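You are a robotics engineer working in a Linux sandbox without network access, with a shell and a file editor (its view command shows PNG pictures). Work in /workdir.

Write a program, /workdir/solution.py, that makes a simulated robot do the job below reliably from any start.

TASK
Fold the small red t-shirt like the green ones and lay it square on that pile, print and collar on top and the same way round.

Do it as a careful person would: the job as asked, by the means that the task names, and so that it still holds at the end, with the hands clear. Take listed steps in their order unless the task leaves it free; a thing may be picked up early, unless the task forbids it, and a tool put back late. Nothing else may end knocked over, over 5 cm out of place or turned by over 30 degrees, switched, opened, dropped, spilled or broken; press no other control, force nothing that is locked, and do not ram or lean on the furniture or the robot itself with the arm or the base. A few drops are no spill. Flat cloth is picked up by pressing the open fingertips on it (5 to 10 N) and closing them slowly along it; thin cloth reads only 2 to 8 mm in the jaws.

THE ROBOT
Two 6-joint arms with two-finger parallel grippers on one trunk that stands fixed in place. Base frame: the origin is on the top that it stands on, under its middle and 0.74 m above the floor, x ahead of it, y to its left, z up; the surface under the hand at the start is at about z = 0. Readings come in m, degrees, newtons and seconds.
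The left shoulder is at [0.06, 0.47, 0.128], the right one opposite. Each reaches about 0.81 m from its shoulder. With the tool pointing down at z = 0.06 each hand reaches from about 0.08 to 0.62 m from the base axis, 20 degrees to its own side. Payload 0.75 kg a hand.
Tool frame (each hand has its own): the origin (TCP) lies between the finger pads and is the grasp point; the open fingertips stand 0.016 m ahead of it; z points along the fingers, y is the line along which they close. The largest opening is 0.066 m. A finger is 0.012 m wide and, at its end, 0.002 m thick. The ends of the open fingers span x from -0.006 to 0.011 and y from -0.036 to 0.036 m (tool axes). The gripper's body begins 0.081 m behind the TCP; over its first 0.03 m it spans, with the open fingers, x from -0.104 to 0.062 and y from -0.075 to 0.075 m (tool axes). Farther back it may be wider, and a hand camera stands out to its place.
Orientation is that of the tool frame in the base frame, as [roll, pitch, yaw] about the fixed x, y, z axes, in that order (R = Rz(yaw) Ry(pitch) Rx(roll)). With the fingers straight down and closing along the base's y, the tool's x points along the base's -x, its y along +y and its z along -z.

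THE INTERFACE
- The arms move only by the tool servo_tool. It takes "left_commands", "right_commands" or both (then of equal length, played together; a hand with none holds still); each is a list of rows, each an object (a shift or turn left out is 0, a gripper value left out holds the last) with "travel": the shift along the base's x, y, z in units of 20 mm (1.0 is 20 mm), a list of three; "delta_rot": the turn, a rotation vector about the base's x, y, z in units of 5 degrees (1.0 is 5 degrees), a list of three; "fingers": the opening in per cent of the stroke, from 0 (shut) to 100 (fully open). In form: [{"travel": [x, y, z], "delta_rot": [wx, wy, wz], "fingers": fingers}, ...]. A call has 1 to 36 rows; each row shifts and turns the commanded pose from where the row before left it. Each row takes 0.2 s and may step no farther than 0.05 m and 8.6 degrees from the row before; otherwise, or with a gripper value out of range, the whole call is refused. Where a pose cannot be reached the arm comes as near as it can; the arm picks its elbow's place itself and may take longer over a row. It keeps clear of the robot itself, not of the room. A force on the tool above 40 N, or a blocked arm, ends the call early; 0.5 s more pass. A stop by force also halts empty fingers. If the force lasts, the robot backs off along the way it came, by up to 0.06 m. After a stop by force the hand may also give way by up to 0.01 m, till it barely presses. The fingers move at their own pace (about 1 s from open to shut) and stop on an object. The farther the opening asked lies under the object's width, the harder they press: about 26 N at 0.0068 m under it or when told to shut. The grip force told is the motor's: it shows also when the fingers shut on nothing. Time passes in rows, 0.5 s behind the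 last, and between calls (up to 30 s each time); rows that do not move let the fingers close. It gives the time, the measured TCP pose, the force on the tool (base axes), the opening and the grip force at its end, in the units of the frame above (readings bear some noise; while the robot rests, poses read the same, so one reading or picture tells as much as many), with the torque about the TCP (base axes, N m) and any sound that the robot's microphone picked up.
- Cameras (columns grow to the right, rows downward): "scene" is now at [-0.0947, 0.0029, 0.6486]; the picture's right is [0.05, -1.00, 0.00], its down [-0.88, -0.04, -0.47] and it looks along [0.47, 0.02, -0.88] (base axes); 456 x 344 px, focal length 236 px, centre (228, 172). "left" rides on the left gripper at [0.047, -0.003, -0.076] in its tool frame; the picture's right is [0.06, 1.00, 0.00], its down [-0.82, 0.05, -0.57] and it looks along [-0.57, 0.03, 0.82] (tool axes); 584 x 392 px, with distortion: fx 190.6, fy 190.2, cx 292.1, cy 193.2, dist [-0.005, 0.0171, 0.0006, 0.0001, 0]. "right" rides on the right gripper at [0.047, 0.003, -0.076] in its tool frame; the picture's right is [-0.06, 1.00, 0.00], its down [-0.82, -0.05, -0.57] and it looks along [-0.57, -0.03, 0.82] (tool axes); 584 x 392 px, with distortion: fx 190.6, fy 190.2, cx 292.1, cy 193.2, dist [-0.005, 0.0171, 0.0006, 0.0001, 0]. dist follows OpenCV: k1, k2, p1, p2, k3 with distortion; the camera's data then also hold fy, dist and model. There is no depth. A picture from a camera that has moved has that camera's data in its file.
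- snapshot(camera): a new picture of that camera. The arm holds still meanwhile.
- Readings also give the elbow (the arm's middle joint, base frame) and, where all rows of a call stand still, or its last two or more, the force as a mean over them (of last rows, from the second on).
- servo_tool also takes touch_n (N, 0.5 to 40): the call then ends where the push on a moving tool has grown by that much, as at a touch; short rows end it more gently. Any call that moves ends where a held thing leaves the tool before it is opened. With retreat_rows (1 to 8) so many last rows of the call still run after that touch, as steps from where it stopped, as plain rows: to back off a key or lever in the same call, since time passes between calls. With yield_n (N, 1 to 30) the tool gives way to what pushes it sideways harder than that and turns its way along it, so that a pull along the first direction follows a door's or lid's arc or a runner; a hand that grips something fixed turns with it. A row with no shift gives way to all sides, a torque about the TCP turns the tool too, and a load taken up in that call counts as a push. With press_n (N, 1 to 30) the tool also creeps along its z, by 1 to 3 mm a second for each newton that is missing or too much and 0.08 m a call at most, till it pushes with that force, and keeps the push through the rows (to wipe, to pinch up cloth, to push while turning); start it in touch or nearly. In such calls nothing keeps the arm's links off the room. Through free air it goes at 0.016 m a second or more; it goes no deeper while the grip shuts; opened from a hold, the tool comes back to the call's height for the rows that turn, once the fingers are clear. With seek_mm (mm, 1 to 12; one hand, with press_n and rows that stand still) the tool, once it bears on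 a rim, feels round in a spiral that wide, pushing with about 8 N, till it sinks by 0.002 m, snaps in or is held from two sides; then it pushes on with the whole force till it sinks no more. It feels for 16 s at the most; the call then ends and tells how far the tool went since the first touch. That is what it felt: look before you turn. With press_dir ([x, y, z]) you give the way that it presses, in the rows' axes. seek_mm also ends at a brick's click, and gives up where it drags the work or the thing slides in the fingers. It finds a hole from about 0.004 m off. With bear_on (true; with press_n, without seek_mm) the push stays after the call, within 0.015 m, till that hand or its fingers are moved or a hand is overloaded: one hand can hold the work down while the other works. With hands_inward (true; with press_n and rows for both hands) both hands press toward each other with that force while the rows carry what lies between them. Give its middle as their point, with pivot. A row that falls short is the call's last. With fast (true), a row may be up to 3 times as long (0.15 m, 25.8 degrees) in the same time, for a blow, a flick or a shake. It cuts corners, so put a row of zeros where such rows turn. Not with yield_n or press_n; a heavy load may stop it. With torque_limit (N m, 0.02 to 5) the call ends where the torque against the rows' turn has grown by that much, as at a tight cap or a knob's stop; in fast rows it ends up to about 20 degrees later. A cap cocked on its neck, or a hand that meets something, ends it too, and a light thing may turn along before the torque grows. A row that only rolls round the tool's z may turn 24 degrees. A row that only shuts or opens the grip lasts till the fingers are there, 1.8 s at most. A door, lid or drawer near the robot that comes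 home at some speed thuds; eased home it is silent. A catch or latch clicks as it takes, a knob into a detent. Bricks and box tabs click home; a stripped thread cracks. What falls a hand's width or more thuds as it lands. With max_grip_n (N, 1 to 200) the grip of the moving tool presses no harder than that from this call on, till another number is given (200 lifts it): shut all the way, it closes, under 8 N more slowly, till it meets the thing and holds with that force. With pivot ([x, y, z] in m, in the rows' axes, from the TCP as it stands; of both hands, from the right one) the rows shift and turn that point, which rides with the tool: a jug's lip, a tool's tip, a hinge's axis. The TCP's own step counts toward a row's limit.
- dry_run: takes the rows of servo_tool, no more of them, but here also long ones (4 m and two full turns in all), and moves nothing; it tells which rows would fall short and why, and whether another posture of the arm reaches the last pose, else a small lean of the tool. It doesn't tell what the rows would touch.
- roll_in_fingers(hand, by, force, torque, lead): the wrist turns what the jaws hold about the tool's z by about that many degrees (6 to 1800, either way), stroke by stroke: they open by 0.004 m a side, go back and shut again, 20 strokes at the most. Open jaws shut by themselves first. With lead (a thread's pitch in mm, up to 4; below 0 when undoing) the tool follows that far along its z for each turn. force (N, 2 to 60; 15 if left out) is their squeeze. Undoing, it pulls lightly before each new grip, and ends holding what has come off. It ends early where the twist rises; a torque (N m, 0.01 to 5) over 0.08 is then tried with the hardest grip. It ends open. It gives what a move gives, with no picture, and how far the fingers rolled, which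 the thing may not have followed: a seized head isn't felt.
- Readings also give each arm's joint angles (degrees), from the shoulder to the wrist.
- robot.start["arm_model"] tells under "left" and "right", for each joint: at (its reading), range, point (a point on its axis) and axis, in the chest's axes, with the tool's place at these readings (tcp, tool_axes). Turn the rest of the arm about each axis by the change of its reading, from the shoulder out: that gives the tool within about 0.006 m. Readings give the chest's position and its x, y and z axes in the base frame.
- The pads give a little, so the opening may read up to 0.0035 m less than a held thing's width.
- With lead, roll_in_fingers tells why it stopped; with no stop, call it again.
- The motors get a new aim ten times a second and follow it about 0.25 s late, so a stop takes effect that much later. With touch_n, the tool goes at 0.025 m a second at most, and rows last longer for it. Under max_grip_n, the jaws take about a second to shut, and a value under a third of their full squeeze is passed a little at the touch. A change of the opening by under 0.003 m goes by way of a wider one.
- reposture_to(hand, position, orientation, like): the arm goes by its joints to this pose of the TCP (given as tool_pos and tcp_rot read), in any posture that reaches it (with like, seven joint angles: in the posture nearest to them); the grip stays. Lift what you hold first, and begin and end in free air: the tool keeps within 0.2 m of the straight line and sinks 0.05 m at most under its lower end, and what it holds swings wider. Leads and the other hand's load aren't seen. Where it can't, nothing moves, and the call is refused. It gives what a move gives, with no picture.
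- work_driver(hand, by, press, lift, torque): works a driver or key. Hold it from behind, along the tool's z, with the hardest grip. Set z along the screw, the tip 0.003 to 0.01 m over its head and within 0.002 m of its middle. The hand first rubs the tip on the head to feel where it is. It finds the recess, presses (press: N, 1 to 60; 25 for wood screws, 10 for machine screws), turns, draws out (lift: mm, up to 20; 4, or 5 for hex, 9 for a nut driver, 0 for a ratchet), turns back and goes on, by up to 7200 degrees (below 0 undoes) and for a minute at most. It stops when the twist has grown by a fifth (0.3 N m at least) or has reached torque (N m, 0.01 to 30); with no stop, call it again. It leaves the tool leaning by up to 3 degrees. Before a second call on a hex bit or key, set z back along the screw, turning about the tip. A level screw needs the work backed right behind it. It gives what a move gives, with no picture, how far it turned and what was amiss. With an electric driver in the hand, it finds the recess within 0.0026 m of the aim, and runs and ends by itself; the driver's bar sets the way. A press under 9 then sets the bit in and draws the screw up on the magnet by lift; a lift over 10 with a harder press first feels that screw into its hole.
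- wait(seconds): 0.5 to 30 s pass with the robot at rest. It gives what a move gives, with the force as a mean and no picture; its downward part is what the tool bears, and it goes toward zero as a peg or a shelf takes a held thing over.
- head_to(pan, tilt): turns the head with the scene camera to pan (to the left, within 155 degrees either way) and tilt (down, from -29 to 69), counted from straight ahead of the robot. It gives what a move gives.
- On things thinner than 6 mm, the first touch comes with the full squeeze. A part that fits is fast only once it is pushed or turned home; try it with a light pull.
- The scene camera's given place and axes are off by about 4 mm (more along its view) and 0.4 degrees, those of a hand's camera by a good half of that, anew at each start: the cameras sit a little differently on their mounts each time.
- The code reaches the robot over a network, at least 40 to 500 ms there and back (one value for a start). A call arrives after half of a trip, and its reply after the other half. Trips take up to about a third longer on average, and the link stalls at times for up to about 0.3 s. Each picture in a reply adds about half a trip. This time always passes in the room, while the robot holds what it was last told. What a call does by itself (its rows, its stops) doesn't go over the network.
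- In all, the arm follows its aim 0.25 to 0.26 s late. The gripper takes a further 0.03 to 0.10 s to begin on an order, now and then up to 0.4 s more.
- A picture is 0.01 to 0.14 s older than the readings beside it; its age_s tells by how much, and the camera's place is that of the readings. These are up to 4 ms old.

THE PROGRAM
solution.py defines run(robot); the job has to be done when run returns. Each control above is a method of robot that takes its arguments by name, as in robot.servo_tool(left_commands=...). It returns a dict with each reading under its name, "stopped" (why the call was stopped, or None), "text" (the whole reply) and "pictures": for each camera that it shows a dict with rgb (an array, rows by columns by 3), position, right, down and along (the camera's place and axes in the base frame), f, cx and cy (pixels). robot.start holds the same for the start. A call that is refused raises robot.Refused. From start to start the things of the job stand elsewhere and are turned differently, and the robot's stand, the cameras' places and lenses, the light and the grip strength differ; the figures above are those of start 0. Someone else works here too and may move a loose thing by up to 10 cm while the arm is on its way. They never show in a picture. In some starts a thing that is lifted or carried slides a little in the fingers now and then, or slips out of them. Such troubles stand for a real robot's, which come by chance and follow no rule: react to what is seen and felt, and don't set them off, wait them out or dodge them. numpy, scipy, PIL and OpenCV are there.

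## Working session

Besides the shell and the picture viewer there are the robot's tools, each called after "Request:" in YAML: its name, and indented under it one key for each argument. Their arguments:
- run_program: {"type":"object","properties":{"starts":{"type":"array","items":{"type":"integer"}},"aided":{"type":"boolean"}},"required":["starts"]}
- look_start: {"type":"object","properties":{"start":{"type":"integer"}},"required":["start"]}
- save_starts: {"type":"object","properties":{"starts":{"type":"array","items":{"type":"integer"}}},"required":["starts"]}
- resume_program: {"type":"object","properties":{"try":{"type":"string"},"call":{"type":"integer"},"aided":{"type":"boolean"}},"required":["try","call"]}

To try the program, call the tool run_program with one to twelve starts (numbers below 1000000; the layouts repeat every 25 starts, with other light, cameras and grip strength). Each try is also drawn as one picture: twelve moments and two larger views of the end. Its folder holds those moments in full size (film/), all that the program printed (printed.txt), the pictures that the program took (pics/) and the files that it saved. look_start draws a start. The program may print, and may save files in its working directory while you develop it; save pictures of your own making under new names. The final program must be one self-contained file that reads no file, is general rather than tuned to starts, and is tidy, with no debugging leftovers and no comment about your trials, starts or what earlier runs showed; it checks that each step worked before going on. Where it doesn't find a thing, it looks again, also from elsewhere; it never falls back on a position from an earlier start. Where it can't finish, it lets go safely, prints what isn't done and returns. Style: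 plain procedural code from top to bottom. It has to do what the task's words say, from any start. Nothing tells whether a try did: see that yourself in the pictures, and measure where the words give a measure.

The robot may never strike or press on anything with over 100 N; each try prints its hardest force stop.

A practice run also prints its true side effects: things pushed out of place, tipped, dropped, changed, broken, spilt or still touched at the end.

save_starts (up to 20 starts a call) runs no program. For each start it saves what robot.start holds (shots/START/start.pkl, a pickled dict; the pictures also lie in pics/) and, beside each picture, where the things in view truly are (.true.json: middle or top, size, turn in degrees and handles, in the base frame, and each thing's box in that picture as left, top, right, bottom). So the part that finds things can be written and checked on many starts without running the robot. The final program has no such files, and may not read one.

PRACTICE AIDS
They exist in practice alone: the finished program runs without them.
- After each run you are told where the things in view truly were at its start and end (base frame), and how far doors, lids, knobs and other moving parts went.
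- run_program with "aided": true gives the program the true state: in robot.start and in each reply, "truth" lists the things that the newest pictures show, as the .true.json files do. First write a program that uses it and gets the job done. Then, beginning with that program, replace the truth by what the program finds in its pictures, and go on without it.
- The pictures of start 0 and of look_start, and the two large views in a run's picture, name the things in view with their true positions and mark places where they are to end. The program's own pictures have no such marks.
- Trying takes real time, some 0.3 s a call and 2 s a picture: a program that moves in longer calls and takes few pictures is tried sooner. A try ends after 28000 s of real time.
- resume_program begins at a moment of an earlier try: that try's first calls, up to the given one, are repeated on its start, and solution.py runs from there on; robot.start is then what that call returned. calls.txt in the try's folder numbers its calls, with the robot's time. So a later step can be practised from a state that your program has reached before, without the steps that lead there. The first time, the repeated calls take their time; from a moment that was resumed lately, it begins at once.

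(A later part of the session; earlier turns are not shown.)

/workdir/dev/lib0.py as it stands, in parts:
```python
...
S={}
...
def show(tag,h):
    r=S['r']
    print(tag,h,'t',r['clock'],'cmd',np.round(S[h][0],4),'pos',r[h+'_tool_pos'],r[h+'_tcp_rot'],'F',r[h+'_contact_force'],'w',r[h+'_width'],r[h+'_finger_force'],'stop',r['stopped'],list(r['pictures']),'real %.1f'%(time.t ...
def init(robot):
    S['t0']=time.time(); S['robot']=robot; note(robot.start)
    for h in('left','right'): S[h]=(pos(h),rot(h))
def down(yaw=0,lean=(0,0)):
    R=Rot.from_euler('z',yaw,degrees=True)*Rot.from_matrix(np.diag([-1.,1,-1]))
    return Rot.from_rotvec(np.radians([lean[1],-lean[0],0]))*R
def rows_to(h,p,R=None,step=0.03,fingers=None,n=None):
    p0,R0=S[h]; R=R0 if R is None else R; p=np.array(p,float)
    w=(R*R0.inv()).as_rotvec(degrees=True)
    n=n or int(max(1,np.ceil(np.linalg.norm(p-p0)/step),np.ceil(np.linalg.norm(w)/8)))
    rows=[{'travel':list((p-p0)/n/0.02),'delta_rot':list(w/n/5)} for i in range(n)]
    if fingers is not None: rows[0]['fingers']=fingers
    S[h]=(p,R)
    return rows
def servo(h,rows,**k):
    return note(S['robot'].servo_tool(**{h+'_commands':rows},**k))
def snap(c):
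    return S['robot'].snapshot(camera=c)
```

```bash
cd /workdir/runs/003_start2; ls -R; cat calls.txt | cut -c1-300; grep -v -E '^(left_|right_|chest|head|clock)' printed.txt | cut -c1-330
```

```text
.:
calls.txt
film
film.png
pics
printed.txt
solution.py

./film:
00_0s.png
01_6s.png
02_6s.png
03_7s.png
04_15s.png
05_15s.png
06_17s.png
07_17s.png
08_22s.png
09_25s.png
10_25s.png
11_25s.png

./pics:
000_left.json
000_left.png
000_right.json
000_right.png
000_scene.json
000_scene.png
007_scene.json
007_scene.png
008_left.json
008_left.png
012_left.json
012_left.png
014_scene.json
014_scene.png
015_left.json
015_left.png
017_scene.json
017_scene.png
018_left.json
018_left.png
020_scene.json
020_scene.png
1 2.4 s servo_tool
2 3.4 s servo_tool
3 4.4 s servo_tool
4 6.4 s servo_tool
5 7.4 s servo_tool
6 7.5 s snapshot
7 7.6 s snapshot
8 10.6 s servo_tool
9 14.8 s servo_tool
10 14.9 s snapshot
11 16.9 s servo_tool
12 17.2 s snapshot
13 17.3 s snapshot
14 21.5 s servo_tool
15 21.5 s snapshot
16 21.7 s snapshot
17 24.7 s servo_tool
18 24.8 s snapshot
park right t 2.4 cmd [ 0.3  -0.35  0.25] pos [0.3047, -0.3486, 0.2527] [179.7, 0.1, 179.8] F [3.4, 1.2, 1.7] w 0.0659 0.1 stop None [] real 2.6
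right joints allow a turn about the tool's z of: [150.0, -200.0]
still right t 3.4 cmd [ 0.3  -0.35  0.25] pos [0.3035, -0.3492, 0.2524] [179.8, 0.0, 179.9] F [2.3, 2.0, 1.3] w 0.0659 0.1 stop None [] real 3.5
still right t 4.4 cmd [ 0.3  -0.35  0.25] pos [0.3034, -0.3493, 0.2523] [179.8, -0.1, 179.9] F [3.1, 1.6, 1.4] w 0.0659 0.1 stop None [] real 4.6
over left t 6.4 cmd [0.445 0.195 0.06 ] pos [0.4452, 0.195, 0.0649] [-179.3, 0.2, 155.1] F [0.2, 0.1, 1.0] w 0.046 0.0 stop None [] real 7.0
still left t 7.4 cmd [0.445 0.195 0.06 ] pos [0.4454, 0.1952, 0.0638] [-179.3, 0.2, 155.0] F [-1.1, 0.0, 1.8] w 0.046 0.0 stop None [] real 8.6
taken
[{'name': 'small red t-shirt', 'centre': [0.38, -0.025, 0.002], 'corners': [[0.145, 0.136, 0.002], [0.152, -0.197, 0.002], [0.5, -0.275, 0.003], [0.489, 0.23, 0.003]], 'top_z': 0.008, 'own_corners': [[0.152, -0.197, 0.002], [0.145, 0.136, 0.002], [0.489, 0.23, 0.003], [0.5, -0.275, 0.003]], 'lies_open': 1.0, 'neck': [0.583, -0.0
snap left t 7.4 cmd [0.445 0.195 0.06 ] pos [0.4454, 0.1952, 0.0638] [-179.3, 0.2, 155.0] F [-1.1, 0.0, 1.8] w 0.046 0.0 stop None [] real 10.4
touch left t 10.6 cmd [0.445 0.195 0.   ] pos [0.4453, 0.1951, 0.0197] [-179.2, 0.6, 155.2] F [0.6, 0.1, 3.5] w 0.046 0.0 stop stopped in row 12 (left hand): the force on the tool changed by as much as was asked; the commanded pose now lies on the row's line, as far along as the tool got [] real 21.7
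left joints allow a turn about the tool's z of: [180.0, -160.0]
stopped in row 12 (left hand): the force on the tool changed by as much as was asked; the commanded pose now lies on the row's line, as far along as the tool got
pinch left t 14.8 cmd [0.445 0.195 0.   ] pos [0.4459, 0.1913, 0.0192] [-179.0, 1.4, 154.6] F [-1.8, 1.2, 8.8] w 0.0031 33.1 stop None [] real 65.5
left joints allow a turn about the tool's z of: [180.0, -160.0]
lift left t 16.9 cmd [0.445 0.15  0.11 ] pos [0.4446, 0.1541, 0.0945] [-179.3, -0.2, 155.0] F [-2.8, 1.2, -2.0] w 0.0031 33.2 stop None [] real 94.0
lay left t 21.5 cmd [ 0.445 -0.05   0.04 ] pos [0.4463, -0.0442, 0.0304] [-163.7, 2.6, -154.4] F [-0.6, 2.5, 0.6] w 0.0031 32.7 stop None [] real 183.4
up left t 24.7 cmd [0.3  0.35 0.25] pos [0.4423, -0.0442, 0.1019] [-163.3, 2.3, -154.3] F [-1.0, 1.4, 1.0] w 0.0456 0.0 stop None [] real 241.2
[{'name': 'small red t-shirt', 'centre': [0.389, -0.04, 0.005], 'corners': [[0.159, -0.172, 0.002], [0.492, -0.26, 0.003], [0.6, 0.049, 0.002], [0.193, 0.113, 0.013]], 'top_z': 0.033, 'own_corners': [[0.159, -0.172, 0.002], [0.185, 0.094, 0.007], [0.444, -0.009, 0.016], [0.502, -0.252, 0.002]], 'lies_open': 0.74, 'neck': [0.585,
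```

View /workdir/runs/003_start2/film.png

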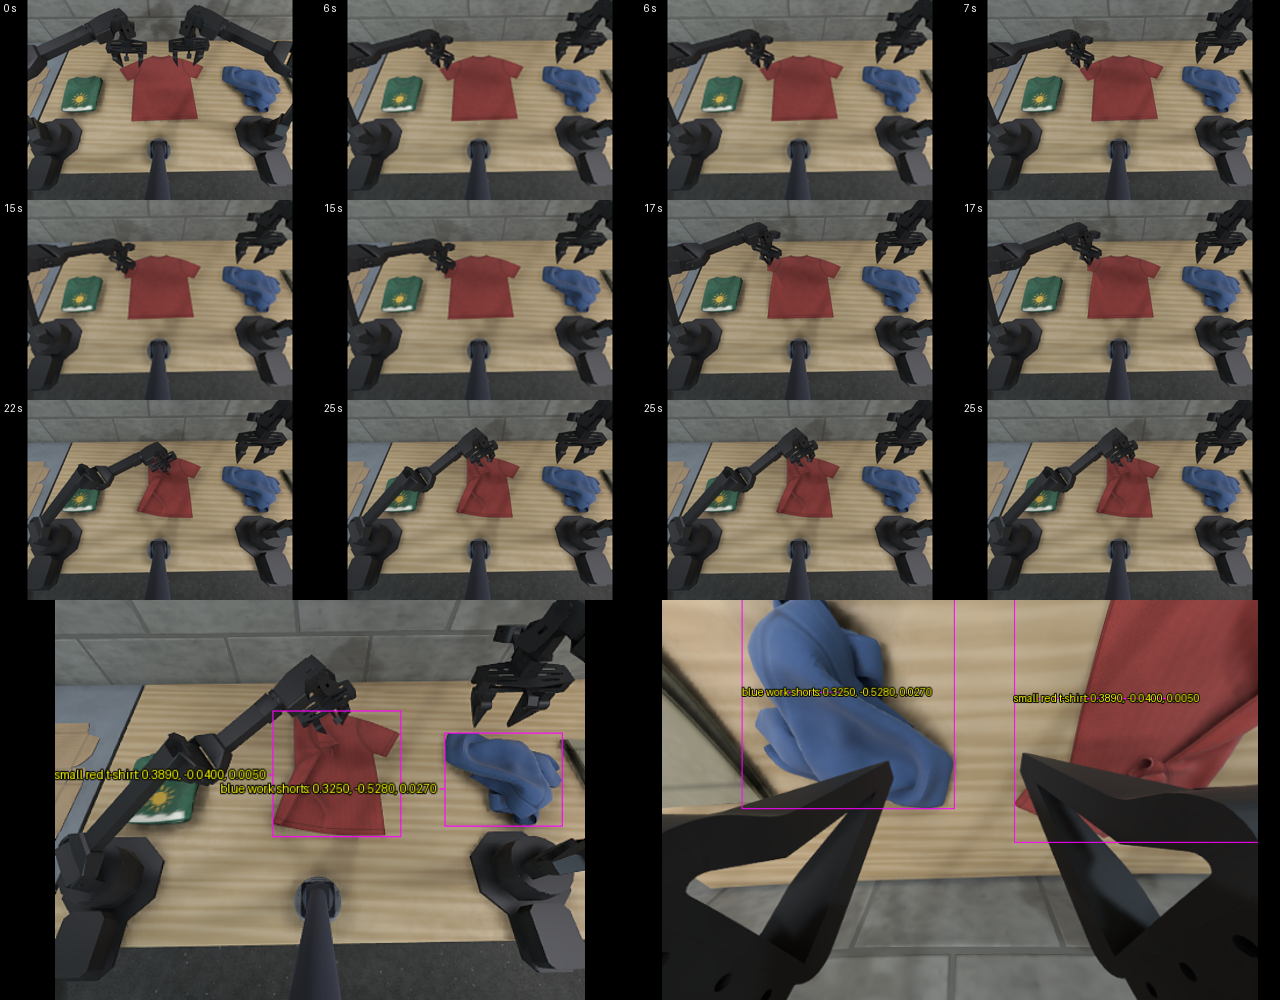

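View /workdir/pics/m.png

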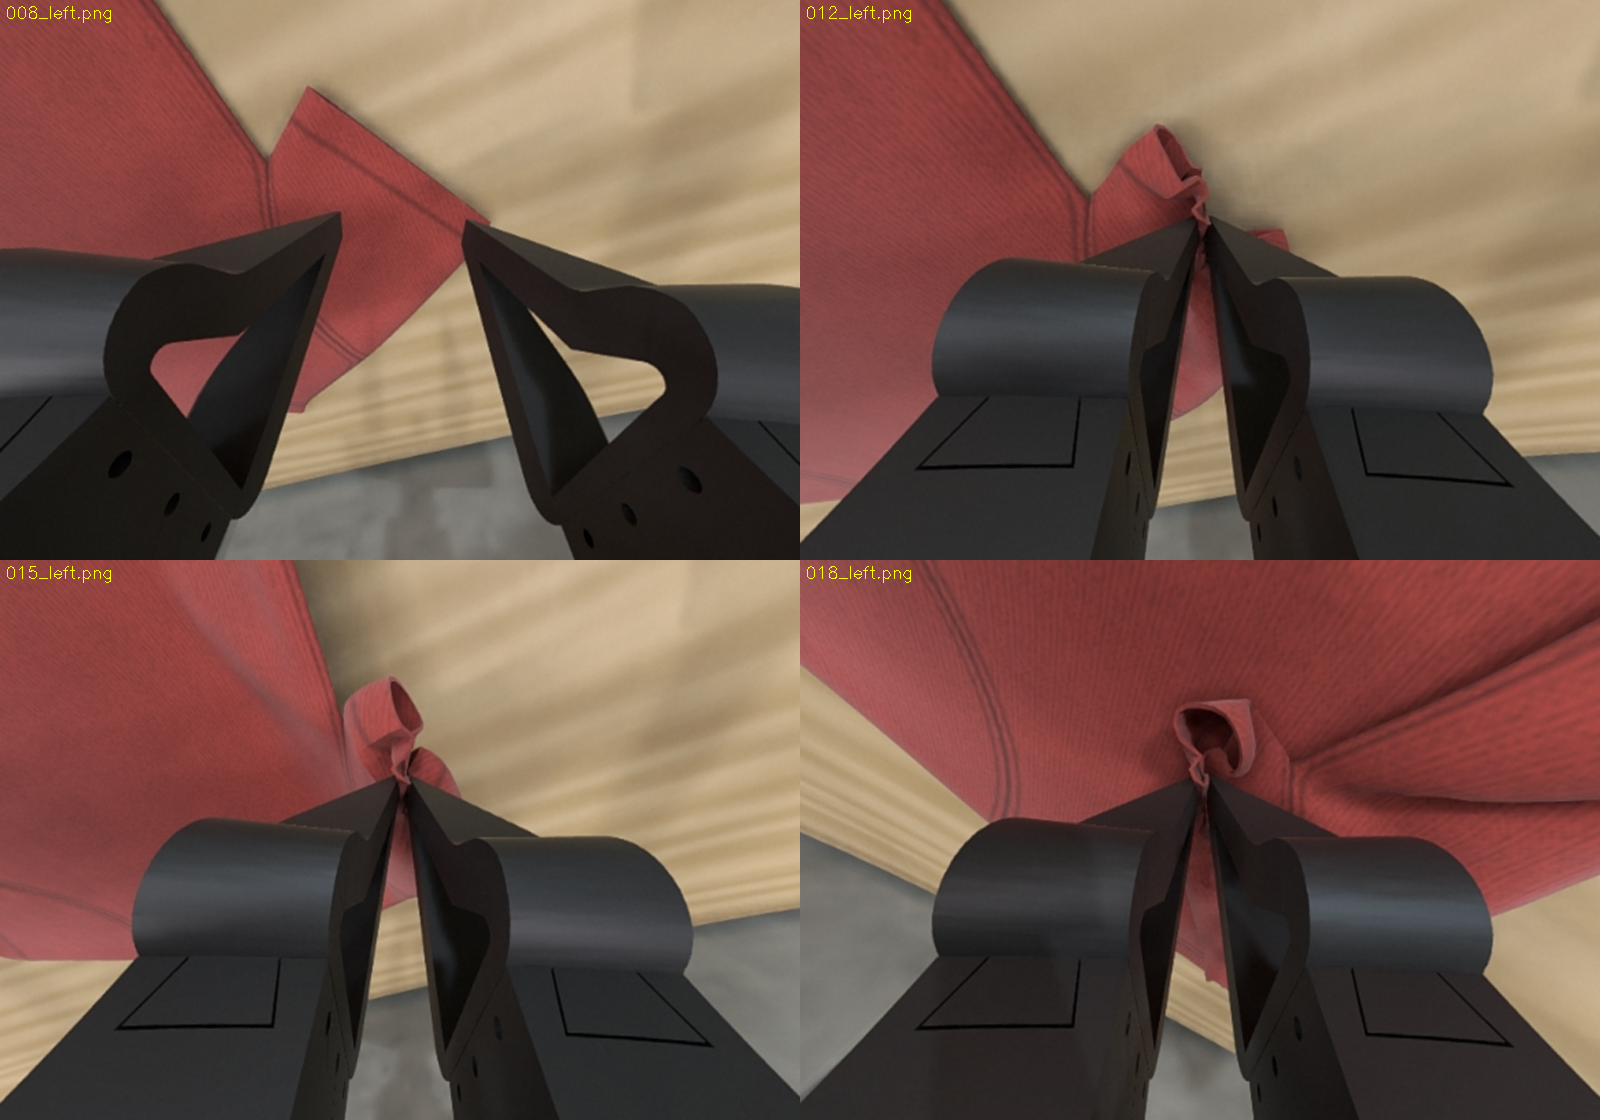

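View /workdir/pics/m.png

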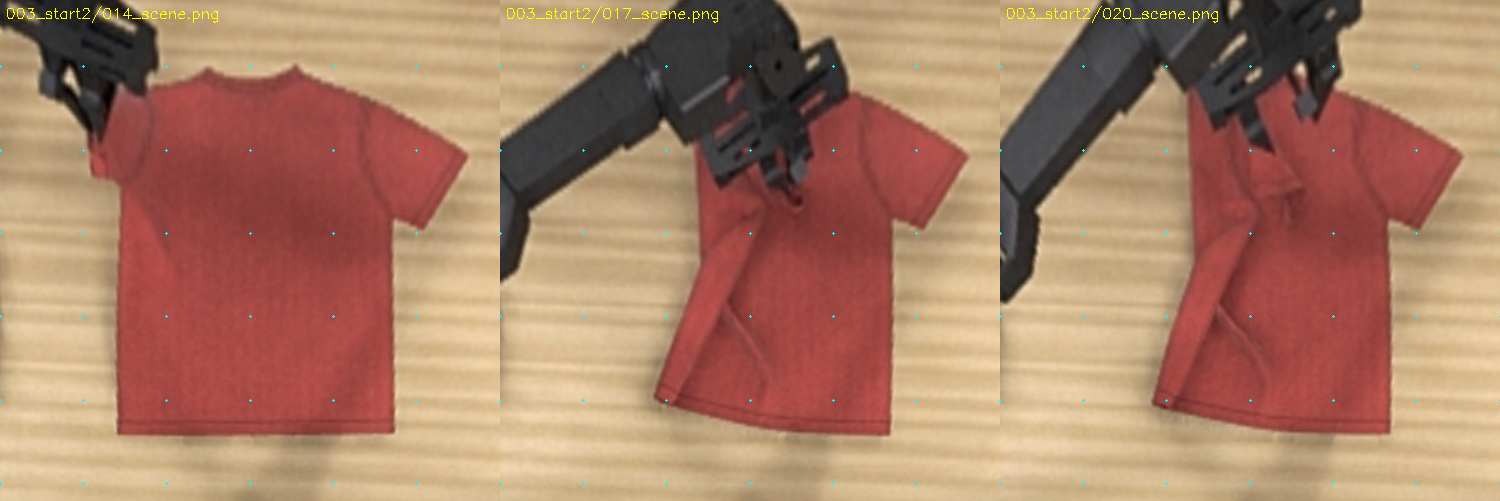

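```bash
cd /workdir; cat > dev/e2.py <<'E'
import pickle
def extra(r):
    return [l for l in r['text'].split('\n') if not l.startswith(('left','right','chest','head','clock'))]
def run(robot):
    init(robot); print('wall',time.time())
    T=[t for t in robot.start['truth'] if 'red' in t['name']][0]
    c=np.array(T['own_corners'])[:,:2]; o=(c[0]+c[1])/2; v=c[1]-c[0]; v/=np.linalg.norm(v); u=np.array([v[1],-v[0]]); a=np.degrees(np.arctan2(u[1],u[0]))
    for h,s in(('left',1),('right',-1)):
        servo(h,rows_to(h,[0.36,s*0.45,0.33],down(),step=0.045)); print(extra(S['r']))
    r=robot.head_to(pan=10,tilt=55); print(extra(r),list(r['pictures']))
    log=[('scene',snap('scene')['pictures']['scene'],T)]
    for h,s in(('left',1),('right',-1)):
        for (uu,vv,z) in[(0.3,s*0.2,0.2),(0.3,s*0.2,0.05),(0.02,s*0.14,0.2),(0.02,s*0.14,0.05),(0.03,-s*0.12,0.2),(0.03,-s*0.12,0.05)]:
            p=np.r_[o+u*uu+v*vv,z]
            if np.linalg.norm(p+[0,0,0.2]-[0.06,s*0.47,0.128])>0.6: continue
            servo(h,rows_to(h,p,down(a),step=0.045)+[{}]); show('at',h); print(extra(S['r']))
            r=snap(h); log.append((h,r['pictures'][h],{k:x for k,x in S['r'].items() if k!='pictures'}))
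        servo(h,rows_to(h,[0.36,s*0.45,0.33],down(),step=0.045))
    print(r.keys())
    pickle.dump(log,open('log.pkl','wb')); print('wall',time.time())
E
cat dev/lib0.py dev/e2.py > solution.py
```

```text
(no output)
```

Request:
run_program:
  starts: [0,2,7,12]
  aided: true

```text
start 0: the program ran to its end; ended at 33 s after 24 calls; force stops 0; side effects: none; picture: runs/004_start0/film.png
truly, at the start (base frame, m): small red t-shirt middle [0.392, -0.041, 0.002], its own corners (two of the hem, then the upper outer ends) [[0.232, -0.277, 0.002], [0.117, 0.035, 0.002], [0.412, 0.236, 0.003], [0.587, -0.238, 0.003]], the middle of its top edge [0.582, 0.029, 0.002], 100% lying open; folded green t-shirt middle [0.414, 0.424, 0.031], turned -108.0 degrees; folded green t-shirt middle [0.423, 0.425, 0.01], turned -110.0 degrees; blue work shorts middle [0.325, -0.528, 0.027], its own corners (two of the hem, then the upper outer ends) [[0.363, -0.485, 0.002], [0.236, -0.49, 0.001], [0.296, -0.487, 0.013], [0.325, -0.439, 0.001]], the middle of its top edge [0.184, -0.504, 0.034], 24% lying open
truly, at the end (base frame, m): small red t-shirt middle [0.392, -0.041, 0.002], its own corners (two of the hem, then the upper outer ends) [[0.232, -0.277, 0.002], [0.117, 0.035, 0.002], [0.412, 0.236, 0.003], [0.587, -0.238, 0.003]], the middle of its top edge [0.582, 0.029, 0.002], 100% lying open; folded green t-shirt middle [0.414, 0.424, 0.031], turned -108.0 degrees; blue work shorts middle [0.325, -0.528, 0.027], its own corners (two of the hem, then the upper outer ends) [[0.363, -0.485, 0.002], [0.236, -0.49, 0.001], [0.296, -0.487, 0.013], [0.325, -0.439, 0.001]], the middle of its top edge [0.184, -0.504, 0.034], 24% lying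 open; folded green t-shirt middle [0.423, 0.425, 0.01], turned -110.0 degrees; brown sample box right back ear middle [0.351, 0.679, 0.002], turned to 0.0 degrees (shut 90.0, open 0.0); brown sample box right side middle [0.253, 0.679, 0.002], turned to 0.0 degrees (shut 90.0, open 0.0); brown sample box right lid wing middle [0.448, 0.69, 0.002], turned to 0.0 degrees (shut 90.0, open 0.0)
truly, parts that move: brown sample box right back ear turns from 90 (shut) to 0 (open) degrees: 0 at the start, 0 to 0 on the way, 0 at the end; brown sample box right side turns from 90 (shut) to 0 (open) degrees: 0 at the start, 0 to 0 on the way, 0 at the end; brown sample box right lid wing turns from 90 (shut) to 0 (open) degrees: 0 at the start, 0 to 0 on the way, 0 at the end
wall 1797991057.7959244
[]
[]
[] []
at left t 7.7 cmd [0.3868 0.1704 0.2   ] pos [0.3814, 0.175, 0.2008] [179.9, -0.1, -160.2] F [-3.9, 3.3, -0.5] w 0.066 0.1 stop None [] real 10.5
[]
at left t 9.6 cmd [0.3868 0.1704 0.05  ] pos [0.3845, 0.1731, 0.0565] [-179.3, 0.3, -160.0] F [0.6, 0.0, 1.6] w 0.066 0.0 stop None [] real 13.6
[]
at left t 12.2 cmd [0.1448 0.0173 0.2   ] pos [0.1437, 0.0192, 0.1985] [180.0, 0.7, -160.3] F [-1.8, 6.2, -1.8] w 0.066 0.0 stop None [] real 17.8
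[]
at left t 14.0 cmd [0.1448 0.0173 0.05  ] pos [0.1449, 0.0173, 0.0551] [-179.5, 0.6, -160.1] F [0.6, 0.0, 1.4] w 0.066 0.0 stop None [] real 21.6
[]
at right t 20.4 cmd [ 0.5252 -0.2049  0.05  ] pos [0.5231, -0.2098, 0.0486] [179.2, -0.4, -159.7] F [-5.0, -3.3, 0.2] w 0.066 0.1 stop None [] real 30.5
[]
at right t 23.1 cmd [ 0.2417 -0.2454  0.2   ] pos [0.2453, -0.2485, 0.2012] [179.5, -0.1, -159.8] F [2.9, 1.9, 1.3] w 0.066 0.1 stop None [] real 34.5
[]
at right t 24.9 cmd [ 0.2417 -0.2454  0.05  ] pos [0.2409, -0.251, 0.0576] [179.3, 0.4, -159.9] F [0.6, 0.2, 1.3] w 0.066 0.0 stop None [] real 38.0
[]
at right t 27.3 cmd [0.1611 0.002  0.2   ] pos [0.1593, -0.002, 0.2014] [179.8, 0.1, -159.7] F [-0.8, -5.4, -2.5] w 0.066 0.1 stop None [] real 41.6
[]
at right t 29.2 cmd [0.1611 0.002  0.05  ] pos [0.1593, -0.0016, 0.0565] [179.5, 0.3, -159.7] F [-0.4, 1.0, 1.7] w 0.066 0.1 stop None [] real 44.7
[]
dict_keys(['stopped', 'text', 'taken', 'truth', 'pictures'])
wall 1797991107.8220575

start 2: the program ran to its end; ended at 31 s after 24 calls; force stops 0; side effects: none; picture: runs/004_start2/film.png
truly, at the start (base frame, m): small red t-shirt middle [0.38, -0.025, 0.002], its own corners (two of the hem, then the upper outer ends) [[0.152, -0.197, 0.002], [0.145, 0.136, 0.002], [0.489, 0.23, 0.003], [0.5, -0.275, 0.003]], the middle of its top edge [0.583, -0.02, 0.002], 100% lying open; folded green t-shirt middle [0.303, 0.406, 0.031], turned -87.0 degrees; folded green t-shirt middle [0.314, 0.412, 0.01], turned -89.0 degrees; blue work shorts middle [0.325, -0.528, 0.027], its own corners (two of the hem, then the upper outer ends) [[0.363, -0.485, 0.002], [0.236, -0.49, 0.001], [0.295, -0.488, 0.013], [0.325, -0.439, 0.001]], the middle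 of its top edge [0.184, -0.504, 0.034], 24% lying open
truly, at the end (base frame, m): small red t-shirt middle [0.38, -0.025, 0.002], its own corners (two of the hem, then the upper outer ends) [[0.152, -0.197, 0.002], [0.145, 0.136, 0.002], [0.489, 0.23, 0.003], [0.5, -0.275, 0.003]], the middle of its top edge [0.583, -0.02, 0.002], 100% lying open; folded green t-shirt middle [0.303, 0.406, 0.031], turned -87.0 degrees; blue work shorts middle [0.325, -0.528, 0.027], its own corners (two of the hem, then the upper outer ends) [[0.363, -0.485, 0.002], [0.236, -0.49, 0.001], [0.295, -0.488, 0.013], [0.325, -0.439, 0.001]], the middle of its top edge [0.184, -0.504, 0.034], 24% lying open; folded green t-shirt middle [0.314, 0.412, 0.01], turned -89.0 degrees; brown sample box right back ear middle [0.352, 0.679, 0.002], turned to 0.0 degrees (shut 90.0, open 0.0); brown sample box right side middle [0.253, 0.679, 0.002], turned to 0.0 degrees (shut 90.0, open 0.0); brown sample box right lid wing middle [0.449, 0.689, 0.002], turned to 0.0 degrees (shut 90.0, open 0.0)
truly, parts that move: brown sample box right back ear turns from 90 (shut) to 0 (open) degrees: 0 at the start, 0 to 0 on the way, 0 at the end; brown sample box right side turns from 90 (shut) to 0 (open) degrees: 0 at the start, 0 to 0 on the way, 0 at the end; brown sample box right lid wing turns from 90 (shut) to 0 (open) degrees: 0 at the start, 0 to 0 on the way, 0 at the end
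wall 1797991057.7487237
[]
[]
[] []
at left t 8.3 cmd [0.4442 0.1758 0.2   ] pos [0.4399, 0.1814, 0.2] [-179.7, -0.3, -178.9] F [-3.5, 3.2, -2.1] w 0.0659 0.1 stop None [] real 11.7
[]
at left t 10.0 cmd [0.4442 0.1758 0.05  ] pos [0.4459, 0.1803, 0.0536] [-179.3, 0.2, -178.8] F [-0.6, -0.1, 1.8] w 0.0659 0.1 stop None [] real 14.8
[]
at left t 12.5 cmd [0.1656 0.1099 0.2   ] pos [0.1679, 0.1107, 0.1975] [179.2, 0.0, -178.9] F [-0.4, -1.0, -2.6] w 0.0659 0.1 stop None [] real 18.6
[]
at left t 14.3 cmd [0.1656 0.1099 0.05  ] pos [0.1663, 0.1111, 0.0584] [-179.4, 0.4, -178.6] F [0.4, 0.1, 1.1] w 0.0659 0.0 stop None [] real 22.0
[]
at right t 19.4 cmd [ 0.4526 -0.2242  0.2   ] pos [0.4511, -0.2225, 0.2004] [179.5, -0.5, -178.9] F [-5.8, -2.5, -1.1] w 0.0659 0.0 stop None [] real 29.1
[]
at right t 21.1 cmd [ 0.4526 -0.2242  0.05  ] pos [0.4508, -0.2244, 0.0557] [179.1, 0.3, -179.1] F [1.1, 1.1, 1.8] w 0.0659 0.1 stop None [] real 32.7
[]
at right t 23.6 cmd [ 0.1714 -0.17    0.2   ] pos [0.1687, -0.1738, 0.1984] [-179.6, 0.1, -179.0] F [0.8, 0.8, -1.4] w 0.0659 0.0 stop None [] real 36.6
[]
at right t 25.4 cmd [ 0.1714 -0.17    0.05  ] pos [0.171, -0.1723, 0.0569] [179.4, 0.6, -178.9] F [-0.7, 0.1, 1.6] w 0.0659 0.1 stop None [] real 39.8
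[]
at right t 27.5 cmd [0.176  0.0901 0.05  ] pos [0.1735, 0.0887, 0.0503] [-179.8, 0.4, -178.7] F [-1.6, -9.2, -1.3] w 0.0659 0.1 stop None [] real 43.7
[]
dict_keys(['stopped', 'text', 'taken', 'truth', 'pictures'])
wall 1797991107.3167808

start 7: the program ran to its end; ended at 37 s after 22 calls; force stops 0; side effects: none; picture: runs/004_start7/film.png
truly, at the start (base frame, m): small red t-shirt middle [0.439, 0.158, 0.002], its own corners (two of the hem, then the upper outer ends) [[0.227, -0.033, 0.002], [0.191, 0.298, 0.002], [0.526, 0.421, 0.003], [0.58, -0.081, 0.003]], the middle of its top edge [0.641, 0.18, 0.002], 100% lying open; blue work shorts middle [0.325, -0.328, 0.027], its own corners (two of the hem, then the upper outer ends) [[0.363, -0.285, 0.002], [0.236, -0.29, 0.001], [0.296, -0.287, 0.013], [0.325, -0.239, 0.001]], the middle of its top edge [0.184, -0.304, 0.034], 24% lying open; folded green t-shirt middle [0.294, 0.633, 0.031], turned -87.0 degrees
truly, at the end (base frame, m): small red t-shirt middle [0.439, 0.158, 0.002], its own corners (two of the hem, then the upper outer ends) [[0.227, -0.033, 0.002], [0.191, 0.298, 0.002], [0.526, 0.421, 0.003], [0.58, -0.081, 0.003]], the middle of its top edge [0.641, 0.18, 0.002], 100% lying open; blue work shorts middle [0.325, -0.328, 0.027], its own corners (two of the hem, then the upper outer ends) [[0.363, -0.285, 0.002], [0.236, -0.29, 0.001], [0.296, -0.287, 0.013], [0.325, -0.239, 0.001]], the middle of its top edge [0.184, -0.304, 0.034], 24% lying open; folded green t-shirt middle [0.294, 0.633, 0.031], turned -87.0 degrees; folded green t-shirt middle [0.306, 0.639, 0.01], turned -89.0 degrees
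wall 1797991057.786832
[]
[]
[] []
at left t 9.0 cmd [0.4856 0.3638 0.2   ] pos [0.4822, 0.3632, 0.1944] [-179.8, -0.4, -174.0] F [-4.6, 0.6, -0.7] w 0.066 0.0 stop None [] real 11.2
[]
at left t 11.5 cmd [0.4856 0.3638 0.05  ] pos [0.484, 0.3661, 0.052] [-179.7, 0.0, -173.7] F [1.3, -0.3, 2.2] w 0.066 0.0 stop None [] real 15.2
[]
at left t 15.0 cmd [0.2137 0.2738 0.2   ] pos [0.2106, 0.2761, 0.1973] [179.5, -0.2, -173.8] F [0.5, -0.7, -2.3] w 0.066 0.0 stop None [] real 20.3
[]
at left t 17.5 cmd [0.2137 0.2738 0.05  ] pos [0.2122, 0.2772, 0.0508] [-179.6, 0.4, -173.7] F [-0.1, -0.1, 1.8] w 0.066 0.2 stop None [] real 23.9
[]
at left t 20.6 cmd [0.2518 0.0164 0.2   ] pos [0.2518, 0.0209, 0.1959] [179.6, 0.2, -173.9] F [-2.1, 4.9, -2.2] w 0.066 0.2 stop None [] real 28.8
[]
at left t 23.1 cmd [0.2518 0.0164 0.05  ] pos [0.2509, 0.0202, 0.0499] [-180.0, 0.3, -173.7] F [0.5, -0.5, 2.4] w 0.066 0.0 stop None [] real 32.7
[]
at right t 30.3 cmd [ 0.244  -0.0045  0.2   ] pos [0.2412, -0.0069, 0.2061] [179.9, 0.2, -173.6] F [-2.3, -6.5, -3.4] w 0.066 0.0 stop None [] real 42.8
[]
at right t 32.8 cmd [ 0.244  -0.0045  0.05  ] pos [0.2428, -0.0055, 0.0591] [179.5, 0.3, -173.7] F [0.2, 0.0, 1.6] w 0.066 0.1 stop None [] real 47.4
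[]
dict_keys(['stopped', 'text', 'taken', 'truth', 'pictures'])
wall 1797991110.2456806

start 12: the program ran to its end; ended at 27 s after 22 calls; force stops 0; side effects: none; picture: runs/004_start12/film.png
truly, at the start (base frame, m): small red t-shirt middle [0.378, 0.023, 0.002], its own corners (two of the hem, then the upper outer ends) [[0.166, -0.168, 0.002], [0.13, 0.163, 0.002], [0.464, 0.286, 0.002], [0.52, -0.216, 0.003]], the middle of its top edge [0.58, 0.045, 0.002], 100% lying open; folded green t-shirt middle [0.335, 0.409, 0.031], turned -117.0 degrees; folded green t-shirt middle [0.343, 0.413, 0.01], turned -120.0 degrees; blue work shorts middle [0.325, -0.528, 0.027], its own corners (two of the hem, then the upper outer ends) [[0.363, -0.485, 0.002], [0.236, -0.49, 0.001], [0.296, -0.487, 0.013], [0.325, -0.439, 0.001]], the middle of its top edge [0.184, -0.504, 0.034], 24% lying open
truly, at the end (base frame, m): small red t-shirt middle [0.378, 0.023, 0.002], its own corners (two of the hem, then the upper outer ends) [[0.166, -0.168, 0.002], [0.13, 0.163, 0.002], [0.464, 0.286, 0.002], [0.52, -0.216, 0.003]], the middle of its top edge [0.58, 0.045, 0.002], 100% lying open; folded green t-shirt middle [0.335, 0.409, 0.031], turned -117.0 degrees; blue work shorts middle [0.325, -0.528, 0.027], its own corners (two of the hem, then the upper outer ends) [[0.363, -0.485, 0.002], [0.236, -0.49, 0.001], [0.296, -0.487, 0.013], [0.325, -0.439, 0.001]], the middle of its top edge [0.184, -0.504, 0.034], 24% lying open; folded green t-shirt middle [0.343, 0.413, 0.01], turned -120.0 degrees; brown sample box right back ear middle [0.351, 0.679, 0.002], turned to 0.0 degrees (shut 90.0, open 0.0); brown sample box right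 side middle [0.253, 0.679, 0.002], turned to 0.0 degrees (shut 90.0, open 0.0); brown sample box right lid wing middle [0.448, 0.69, 0.002], turned to 0.0 degrees (shut 90.0, open 0.0)
truly, parts that move: brown sample box right back ear turns from 90 (shut) to 0 (open) degrees: 0 at the start, 0 to 0 on the way, 0 at the end; brown sample box right side turns from 90 (shut) to 0 (open) degrees: 0 at the start, 0 to 0 on the way, 0 at the end; brown sample box right lid wing turns from 90 (shut) to 0 (open) degrees: 0 at the start, 0 to 0 on the way, 0 at the end; brown sample box right front ear turns from 90 (shut) to 0 (open) degrees: -0 at the start, -0 to -0 on the way, -0 at the end
wall 1797991058.2895877
[]
[]
[] []
at left t 7.4 cmd [0.4246 0.2288 0.2   ] pos [0.4231, 0.2307, 0.1996] [180.0, -0.4, -173.9] F [-4.2, 3.1, -0.8] w 0.0661 0.0 stop None [] real 9.6
[]
at left t 9.1 cmd [0.4246 0.2288 0.05  ] pos [0.4265, 0.2295, 0.0551] [-179.4, 0.4, -173.8] F [0.3, -1.3, 2.4] w 0.0661 0.0 stop None [] real 12.7
[]
at left t 11.5 cmd [0.1527 0.1388 0.2   ] pos [0.1521, 0.1405, 0.1945] [178.9, 0.5, -173.9] F [0.6, -0.4, -1.6] w 0.0661 0.0 stop None [] real 16.9
[]
at left t 13.2 cmd [0.1527 0.1388 0.05  ] pos [0.1526, 0.1407, 0.0553] [-179.6, 0.8, -173.8] F [0.3, -1.2, 1.3] w 0.0661 0.1 stop None [] real 20.3
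[]
at right t 18.5 cmd [ 0.4679 -0.1689  0.2   ] pos [0.4664, -0.1684, 0.2017] [179.4, -0.3, -173.8] F [-5.7, -4.5, -3.5] w 0.0661 0.1 stop None [] real 27.4
[]
at right t 20.1 cmd [ 0.4679 -0.1689  0.05  ] pos [0.4662, -0.1684, 0.0548] [179.3, 0.0, -174.0] F [0.5, 0.6, 2.2] w 0.0661 0.1 stop None [] real 30.9
[]
at right t 22.6 cmd [ 0.183  -0.1395  0.2   ] pos [0.1829, -0.1374, 0.1961] [-179.2, -0.3, -173.7] F [0.4, 0.1, -3.3] w 0.0661 0.0 stop None [] real 34.9
[]
at right t 24.2 cmd [ 0.183  -0.1395  0.05  ] pos [0.1808, -0.1409, 0.0602] [179.5, 0.3, -173.6] F [-0.2, -0.1, 1.4] w 0.0661 0.0 stop None [] real 38.1
[]
dict_keys(['stopped', 'text', 'taken', 'truth', 'pictures'])
wall 1797991101.2815847
```

```bash
cd /workdir/runs; ls; grep wall */printed.txt; ls 004*; cut -c1-250 004*/printed.txt
```

```text
002_start1
003_start2
004_start0
004_start12
004_start2
004_start7
004_start0/printed.txt:wall 1797991057.7959244
004_start0/printed.txt:wall 1797991107.8220575
004_start12/printed.txt:wall 1797991058.2895877
004_start12/printed.txt:wall 1797991101.2815847
004_start2/printed.txt:wall 1797991057.7487237
004_start2/printed.txt:wall 1797991107.3167808
004_start7/printed.txt:wall 1797991057.786832
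004_start7/printed.txt:wall 1797991110.2456806
004_start0:
calls.txt
film
film.png
log.pkl
pics
printed.txt
solution.py

004_start12:
calls.txt
film
film.png
log.pkl
pics
printed.txt
solution.py

004_start2:
calls.txt
film
film.png
log.pkl
pics
printed.txt
solution.py

004_start7:
calls.txt
film
film.png
log.pkl
pics
printed.txt
solution.py
wall 1797991057.7959244
[]
[]
[] []
at left t 7.7 cmd [0.3868 0.1704 0.2   ] pos [0.3814, 0.175, 0.2008] [179.9, -0.1, -160.2] F [-3.9, 3.3, -0.5] w 0.066 0.1 stop None [] real 10.5
[]
at left t 9.6 cmd [0.3868 0.1704 0.05  ] pos [0.3845, 0.1731, 0.0565] [-179.3, 0.3, -160.0] F [0.6, 0.0, 1.6] w 0.066 0.0 stop None [] real 13.6
[]
at left t 12.2 cmd [0.1448 0.0173 0.2   ] pos [0.1437, 0.0192, 0.1985] [180.0, 0.7, -160.3] F [-1.8, 6.2, -1.8] w 0.066 0.0 stop None [] real 17.8
[]
at left t 14.0 cmd [0.1448 0.0173 0.05  ] pos [0.1449, 0.0173, 0.0551] [-179.5, 0.6, -160.1] F [0.6, 0.0, 1.4] w 0.066 0.0 stop None [] real 21.6
[]
at right t 20.4 cmd [ 0.5252 -0.2049  0.05  ] pos [0.5231, -0.2098, 0.0486] [179.2, -0.4, -159.7] F [-5.0, -3.3, 0.2] w 0.066 0.1 stop None [] real 30.5
[]
at right t 23.1 cmd [ 0.2417 -0.2454  0.2   ] pos [0.2453, -0.2485, 0.2012] [179.5, -0.1, -159.8] F [2.9, 1.9, 1.3] w 0.066 0.1 stop None [] real 34.5
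[]
at right t 24.9 cmd [ 0.2417 -0.2454  0.05  ] pos [0.2409, -0.251, 0.0576] [179.3, 0.4, -159.9] F [0.6, 0.2, 1.3] w 0.066 0.0 stop None [] real 38.0
[]
at right t 27.3 cmd [0.1611 0.002  0.2   ] pos [0.1593, -0.002, 0.2014] [179.8, 0.1, -159.7] F [-0.8, -5.4, -2.5] w 0.066 0.1 stop None [] real 41.6
[]
at right t 29.2 cmd [0.1611 0.002  0.05  ] pos [0.1593, -0.0016, 0.0565] [179.5, 0.3, -159.7] F [-0.4, 1.0, 1.7] w 0.066 0.1 stop None [] real 44.7
[]
dict_keys(['stopped', 'text', 'taken', 'truth', 'pictures'])
wall 1797991107.8220575
wall 1797991058.2895877
[]
[]
[] []
at left t 7.4 cmd [0.4246 0.2288 0.2   ] pos [0.4231, 0.2307, 0.1996] [180.0, -0.4, -173.9] F [-4.2, 3.1, -0.8] w 0.0661 0.0 stop None [] real 9.6
[]
at left t 9.1 cmd [0.4246 0.2288 0.05  ] pos [0.4265, 0.2295, 0.0551] [-179.4, 0.4, -173.8] F [0.3, -1.3, 2.4] w 0.0661 0.0 stop None [] real 12.7
[]
at left t 11.5 cmd [0.1527 0.1388 0.2   ] pos [0.1521, 0.1405, 0.1945] [178.9, 0.5, -173.9] F [0.6, -0.4, -1.6] w 0.0661 0.0 stop None [] real 16.9
[]
at left t 13.2 cmd [0.1527 0.1388 0.05  ] pos [0.1526, 0.1407, 0.0553] [-179.6, 0.8, -173.8] F [0.3, -1.2, 1.3] w 0.0661 0.1 stop None [] real 20.3
[]
at right t 18.5 cmd [ 0.4679 -0.1689  0.2   ] pos [0.4664, -0.1684, 0.2017] [179.4, -0.3, -173.8] F [-5.7, -4.5, -3.5] w 0.0661 0.1 stop None [] real 27.4
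[]
at right t 20.1 cmd [ 0.4679 -0.1689  0.05  ] pos [0.4662, -0.1684, 0.0548] [179.3, 0.0, -174.0] F [0.5, 0.6, 2.2] w 0.0661 0.1 stop None [] real 30.9
[]
at right t 22.6 cmd [ 0.183  -0.1395  0.2   ] pos [0.1829, -0.1374, 0.1961] [-179.2, -0.3, -173.7] F [0.4, 0.1, -3.3] w 0.0661 0.0 stop None [] real 34.9
[]
at right t 24.2 cmd [ 0.183  -0.1395  0.05  ] pos [0.1808, -0.1409, 0.0602] [179.5, 0.3, -173.6] F [-0.2, -0.1, 1.4] w 0.0661 0.0 stop None [] real 38.1
[]
dict_keys(['stopped', 'text', 'taken', 'truth', 'pictures'])
wall 1797991101.2815847
wall 1797991057.7487237
[]
[]
[] []
at left t 8.3 cmd [0.4442 0.1758 0.2   ] pos [0.4399, 0.1814, 0.2] [-179.7, -0.3, -178.9] F [-3.5, 3.2, -2.1] w 0.0659 0.1 stop None [] real 11.7
[]
at left t 10.0 cmd [0.4442 0.1758 0.05  ] pos [0.4459, 0.1803, 0.0536] [-179.3, 0.2, -178.8] F [-0.6, -0.1, 1.8] w 0.0659 0.1 stop None [] real 14.8
[]
at left t 12.5 cmd [0.1656 0.1099 0.2   ] pos [0.1679, 0.1107, 0.1975] [179.2, 0.0, -178.9] F [-0.4, -1.0, -2.6] w 0.0659 0.1 stop None [] real 18.6
[]
at left t 14.3 cmd [0.1656 0.1099 0.05  ] pos [0.1663, 0.1111, 0.0584] [-179.4, 0.4, -178.6] F [0.4, 0.1, 1.1] w 0.0659 0.0 stop None [] real 22.0
[]
at right t 19.4 cmd [ 0.4526 -0.2242  0.2   ] pos [0.4511, -0.2225, 0.2004] [179.5, -0.5, -178.9] F [-5.8, -2.5, -1.1] w 0.0659 0.0 stop None [] real 29.1
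[]
at right t 21.1 cmd [ 0.4526 -0.2242  0.05  ] pos [0.4508, -0.2244, 0.0557] [179.1, 0.3, -179.1] F [1.1, 1.1, 1.8] w 0.0659 0.1 stop None [] real 32.7
[]
at right t 23.6 cmd [ 0.1714 -0.17    0.2   ] pos [0.1687, -0.1738, 0.1984] [-179.6, 0.1, -179.0] F [0.8, 0.8, -1.4] w 0.0659 0.0 stop None [] real 36.6
[]
at right t 25.4 cmd [ 0.1714 -0.17    0.05  ] pos [0.171, -0.1723, 0.0569] [179.4, 0.6, -178.9] F [-0.7, 0.1, 1.6] w 0.0659 0.1 stop None [] real 39.8
[]
at right t 27.5 cmd [0.176  0.0901 0.05  ] pos [0.1735, 0.0887, 0.0503] [-179.8, 0.4, -178.7] F [-1.6, -9.2, -1.3] w 0.0659 0.1 stop None [] real 43.7
[]
dict_keys(['stopped', 'text', 'taken', 'truth', 'pictures'])
wall 1797991107.3167808
wall 1797991057.786832
[]
[]
[] []
at left t 9.0 cmd [0.4856 0.3638 0.2   ] pos [0.4822, 0.3632, 0.1944] [-179.8, -0.4, -174.0] F [-4.6, 0.6, -0.7] w 0.066 0.0 stop None [] real 11.2
[]
at left t 11.5 cmd [0.4856 0.3638 0.05  ] pos [0.484, 0.3661, 0.052] [-179.7, 0.0, -173.7] F [1.3, -0.3, 2.2] w 0.066 0.0 stop None [] real 15.2
[]
at left t 15.0 cmd [0.2137 0.2738 0.2   ] pos [0.2106, 0.2761, 0.1973] [179.5, -0.2, -173.8] F [0.5, -0.7, -2.3] w 0.066 0.0 stop None [] real 20.3
[]
at left t 17.5 cmd [0.2137 0.2738 0.05  ] pos [0.2122, 0.2772, 0.0508] [-179.6, 0.4, -173.7] F [-0.1, -0.1, 1.8] w 0.066 0.2 stop None [] real 23.9
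[]
at left t 20.6 cmd [0.2518 0.0164 0.2   ] pos [0.2518, 0.0209, 0.1959] [179.6, 0.2, -173.9] F [-2.1, 4.9, -2.2] w 0.066 0.2 stop None [] real 28.8
[]
at left t 23.1 cmd [0.2518 0.0164 0.05  ] pos [0.2509, 0.0202, 0.0499] [-180.0, 0.3, -173.7] F [0.5, -0.5, 2.4] w 0.066 0.0 stop None [] real 32.7
[]
at right t 30.3 cmd [ 0.244  -0.0045  0.2   ] pos [0.2412, -0.0069, 0.2061] [179.9, 0.2, -173.6] F [-2.3, -6.5, -3.4] w 0.066 0.0 stop None [] real 42.8
[]
at right t 32.8 cmd [ 0.244  -0.0045  0.05  ] pos [0.2428, -0.0055, 0.0591] [179.5, 0.3, -173.7] F [0.2, 0.0, 1.6] w 0.066 0.1 stop None [] real 47.4
[]
dict_keys(['stopped', 'text', 'taken', 'truth', 'pictures'])
wall 1797991110.2456806
```

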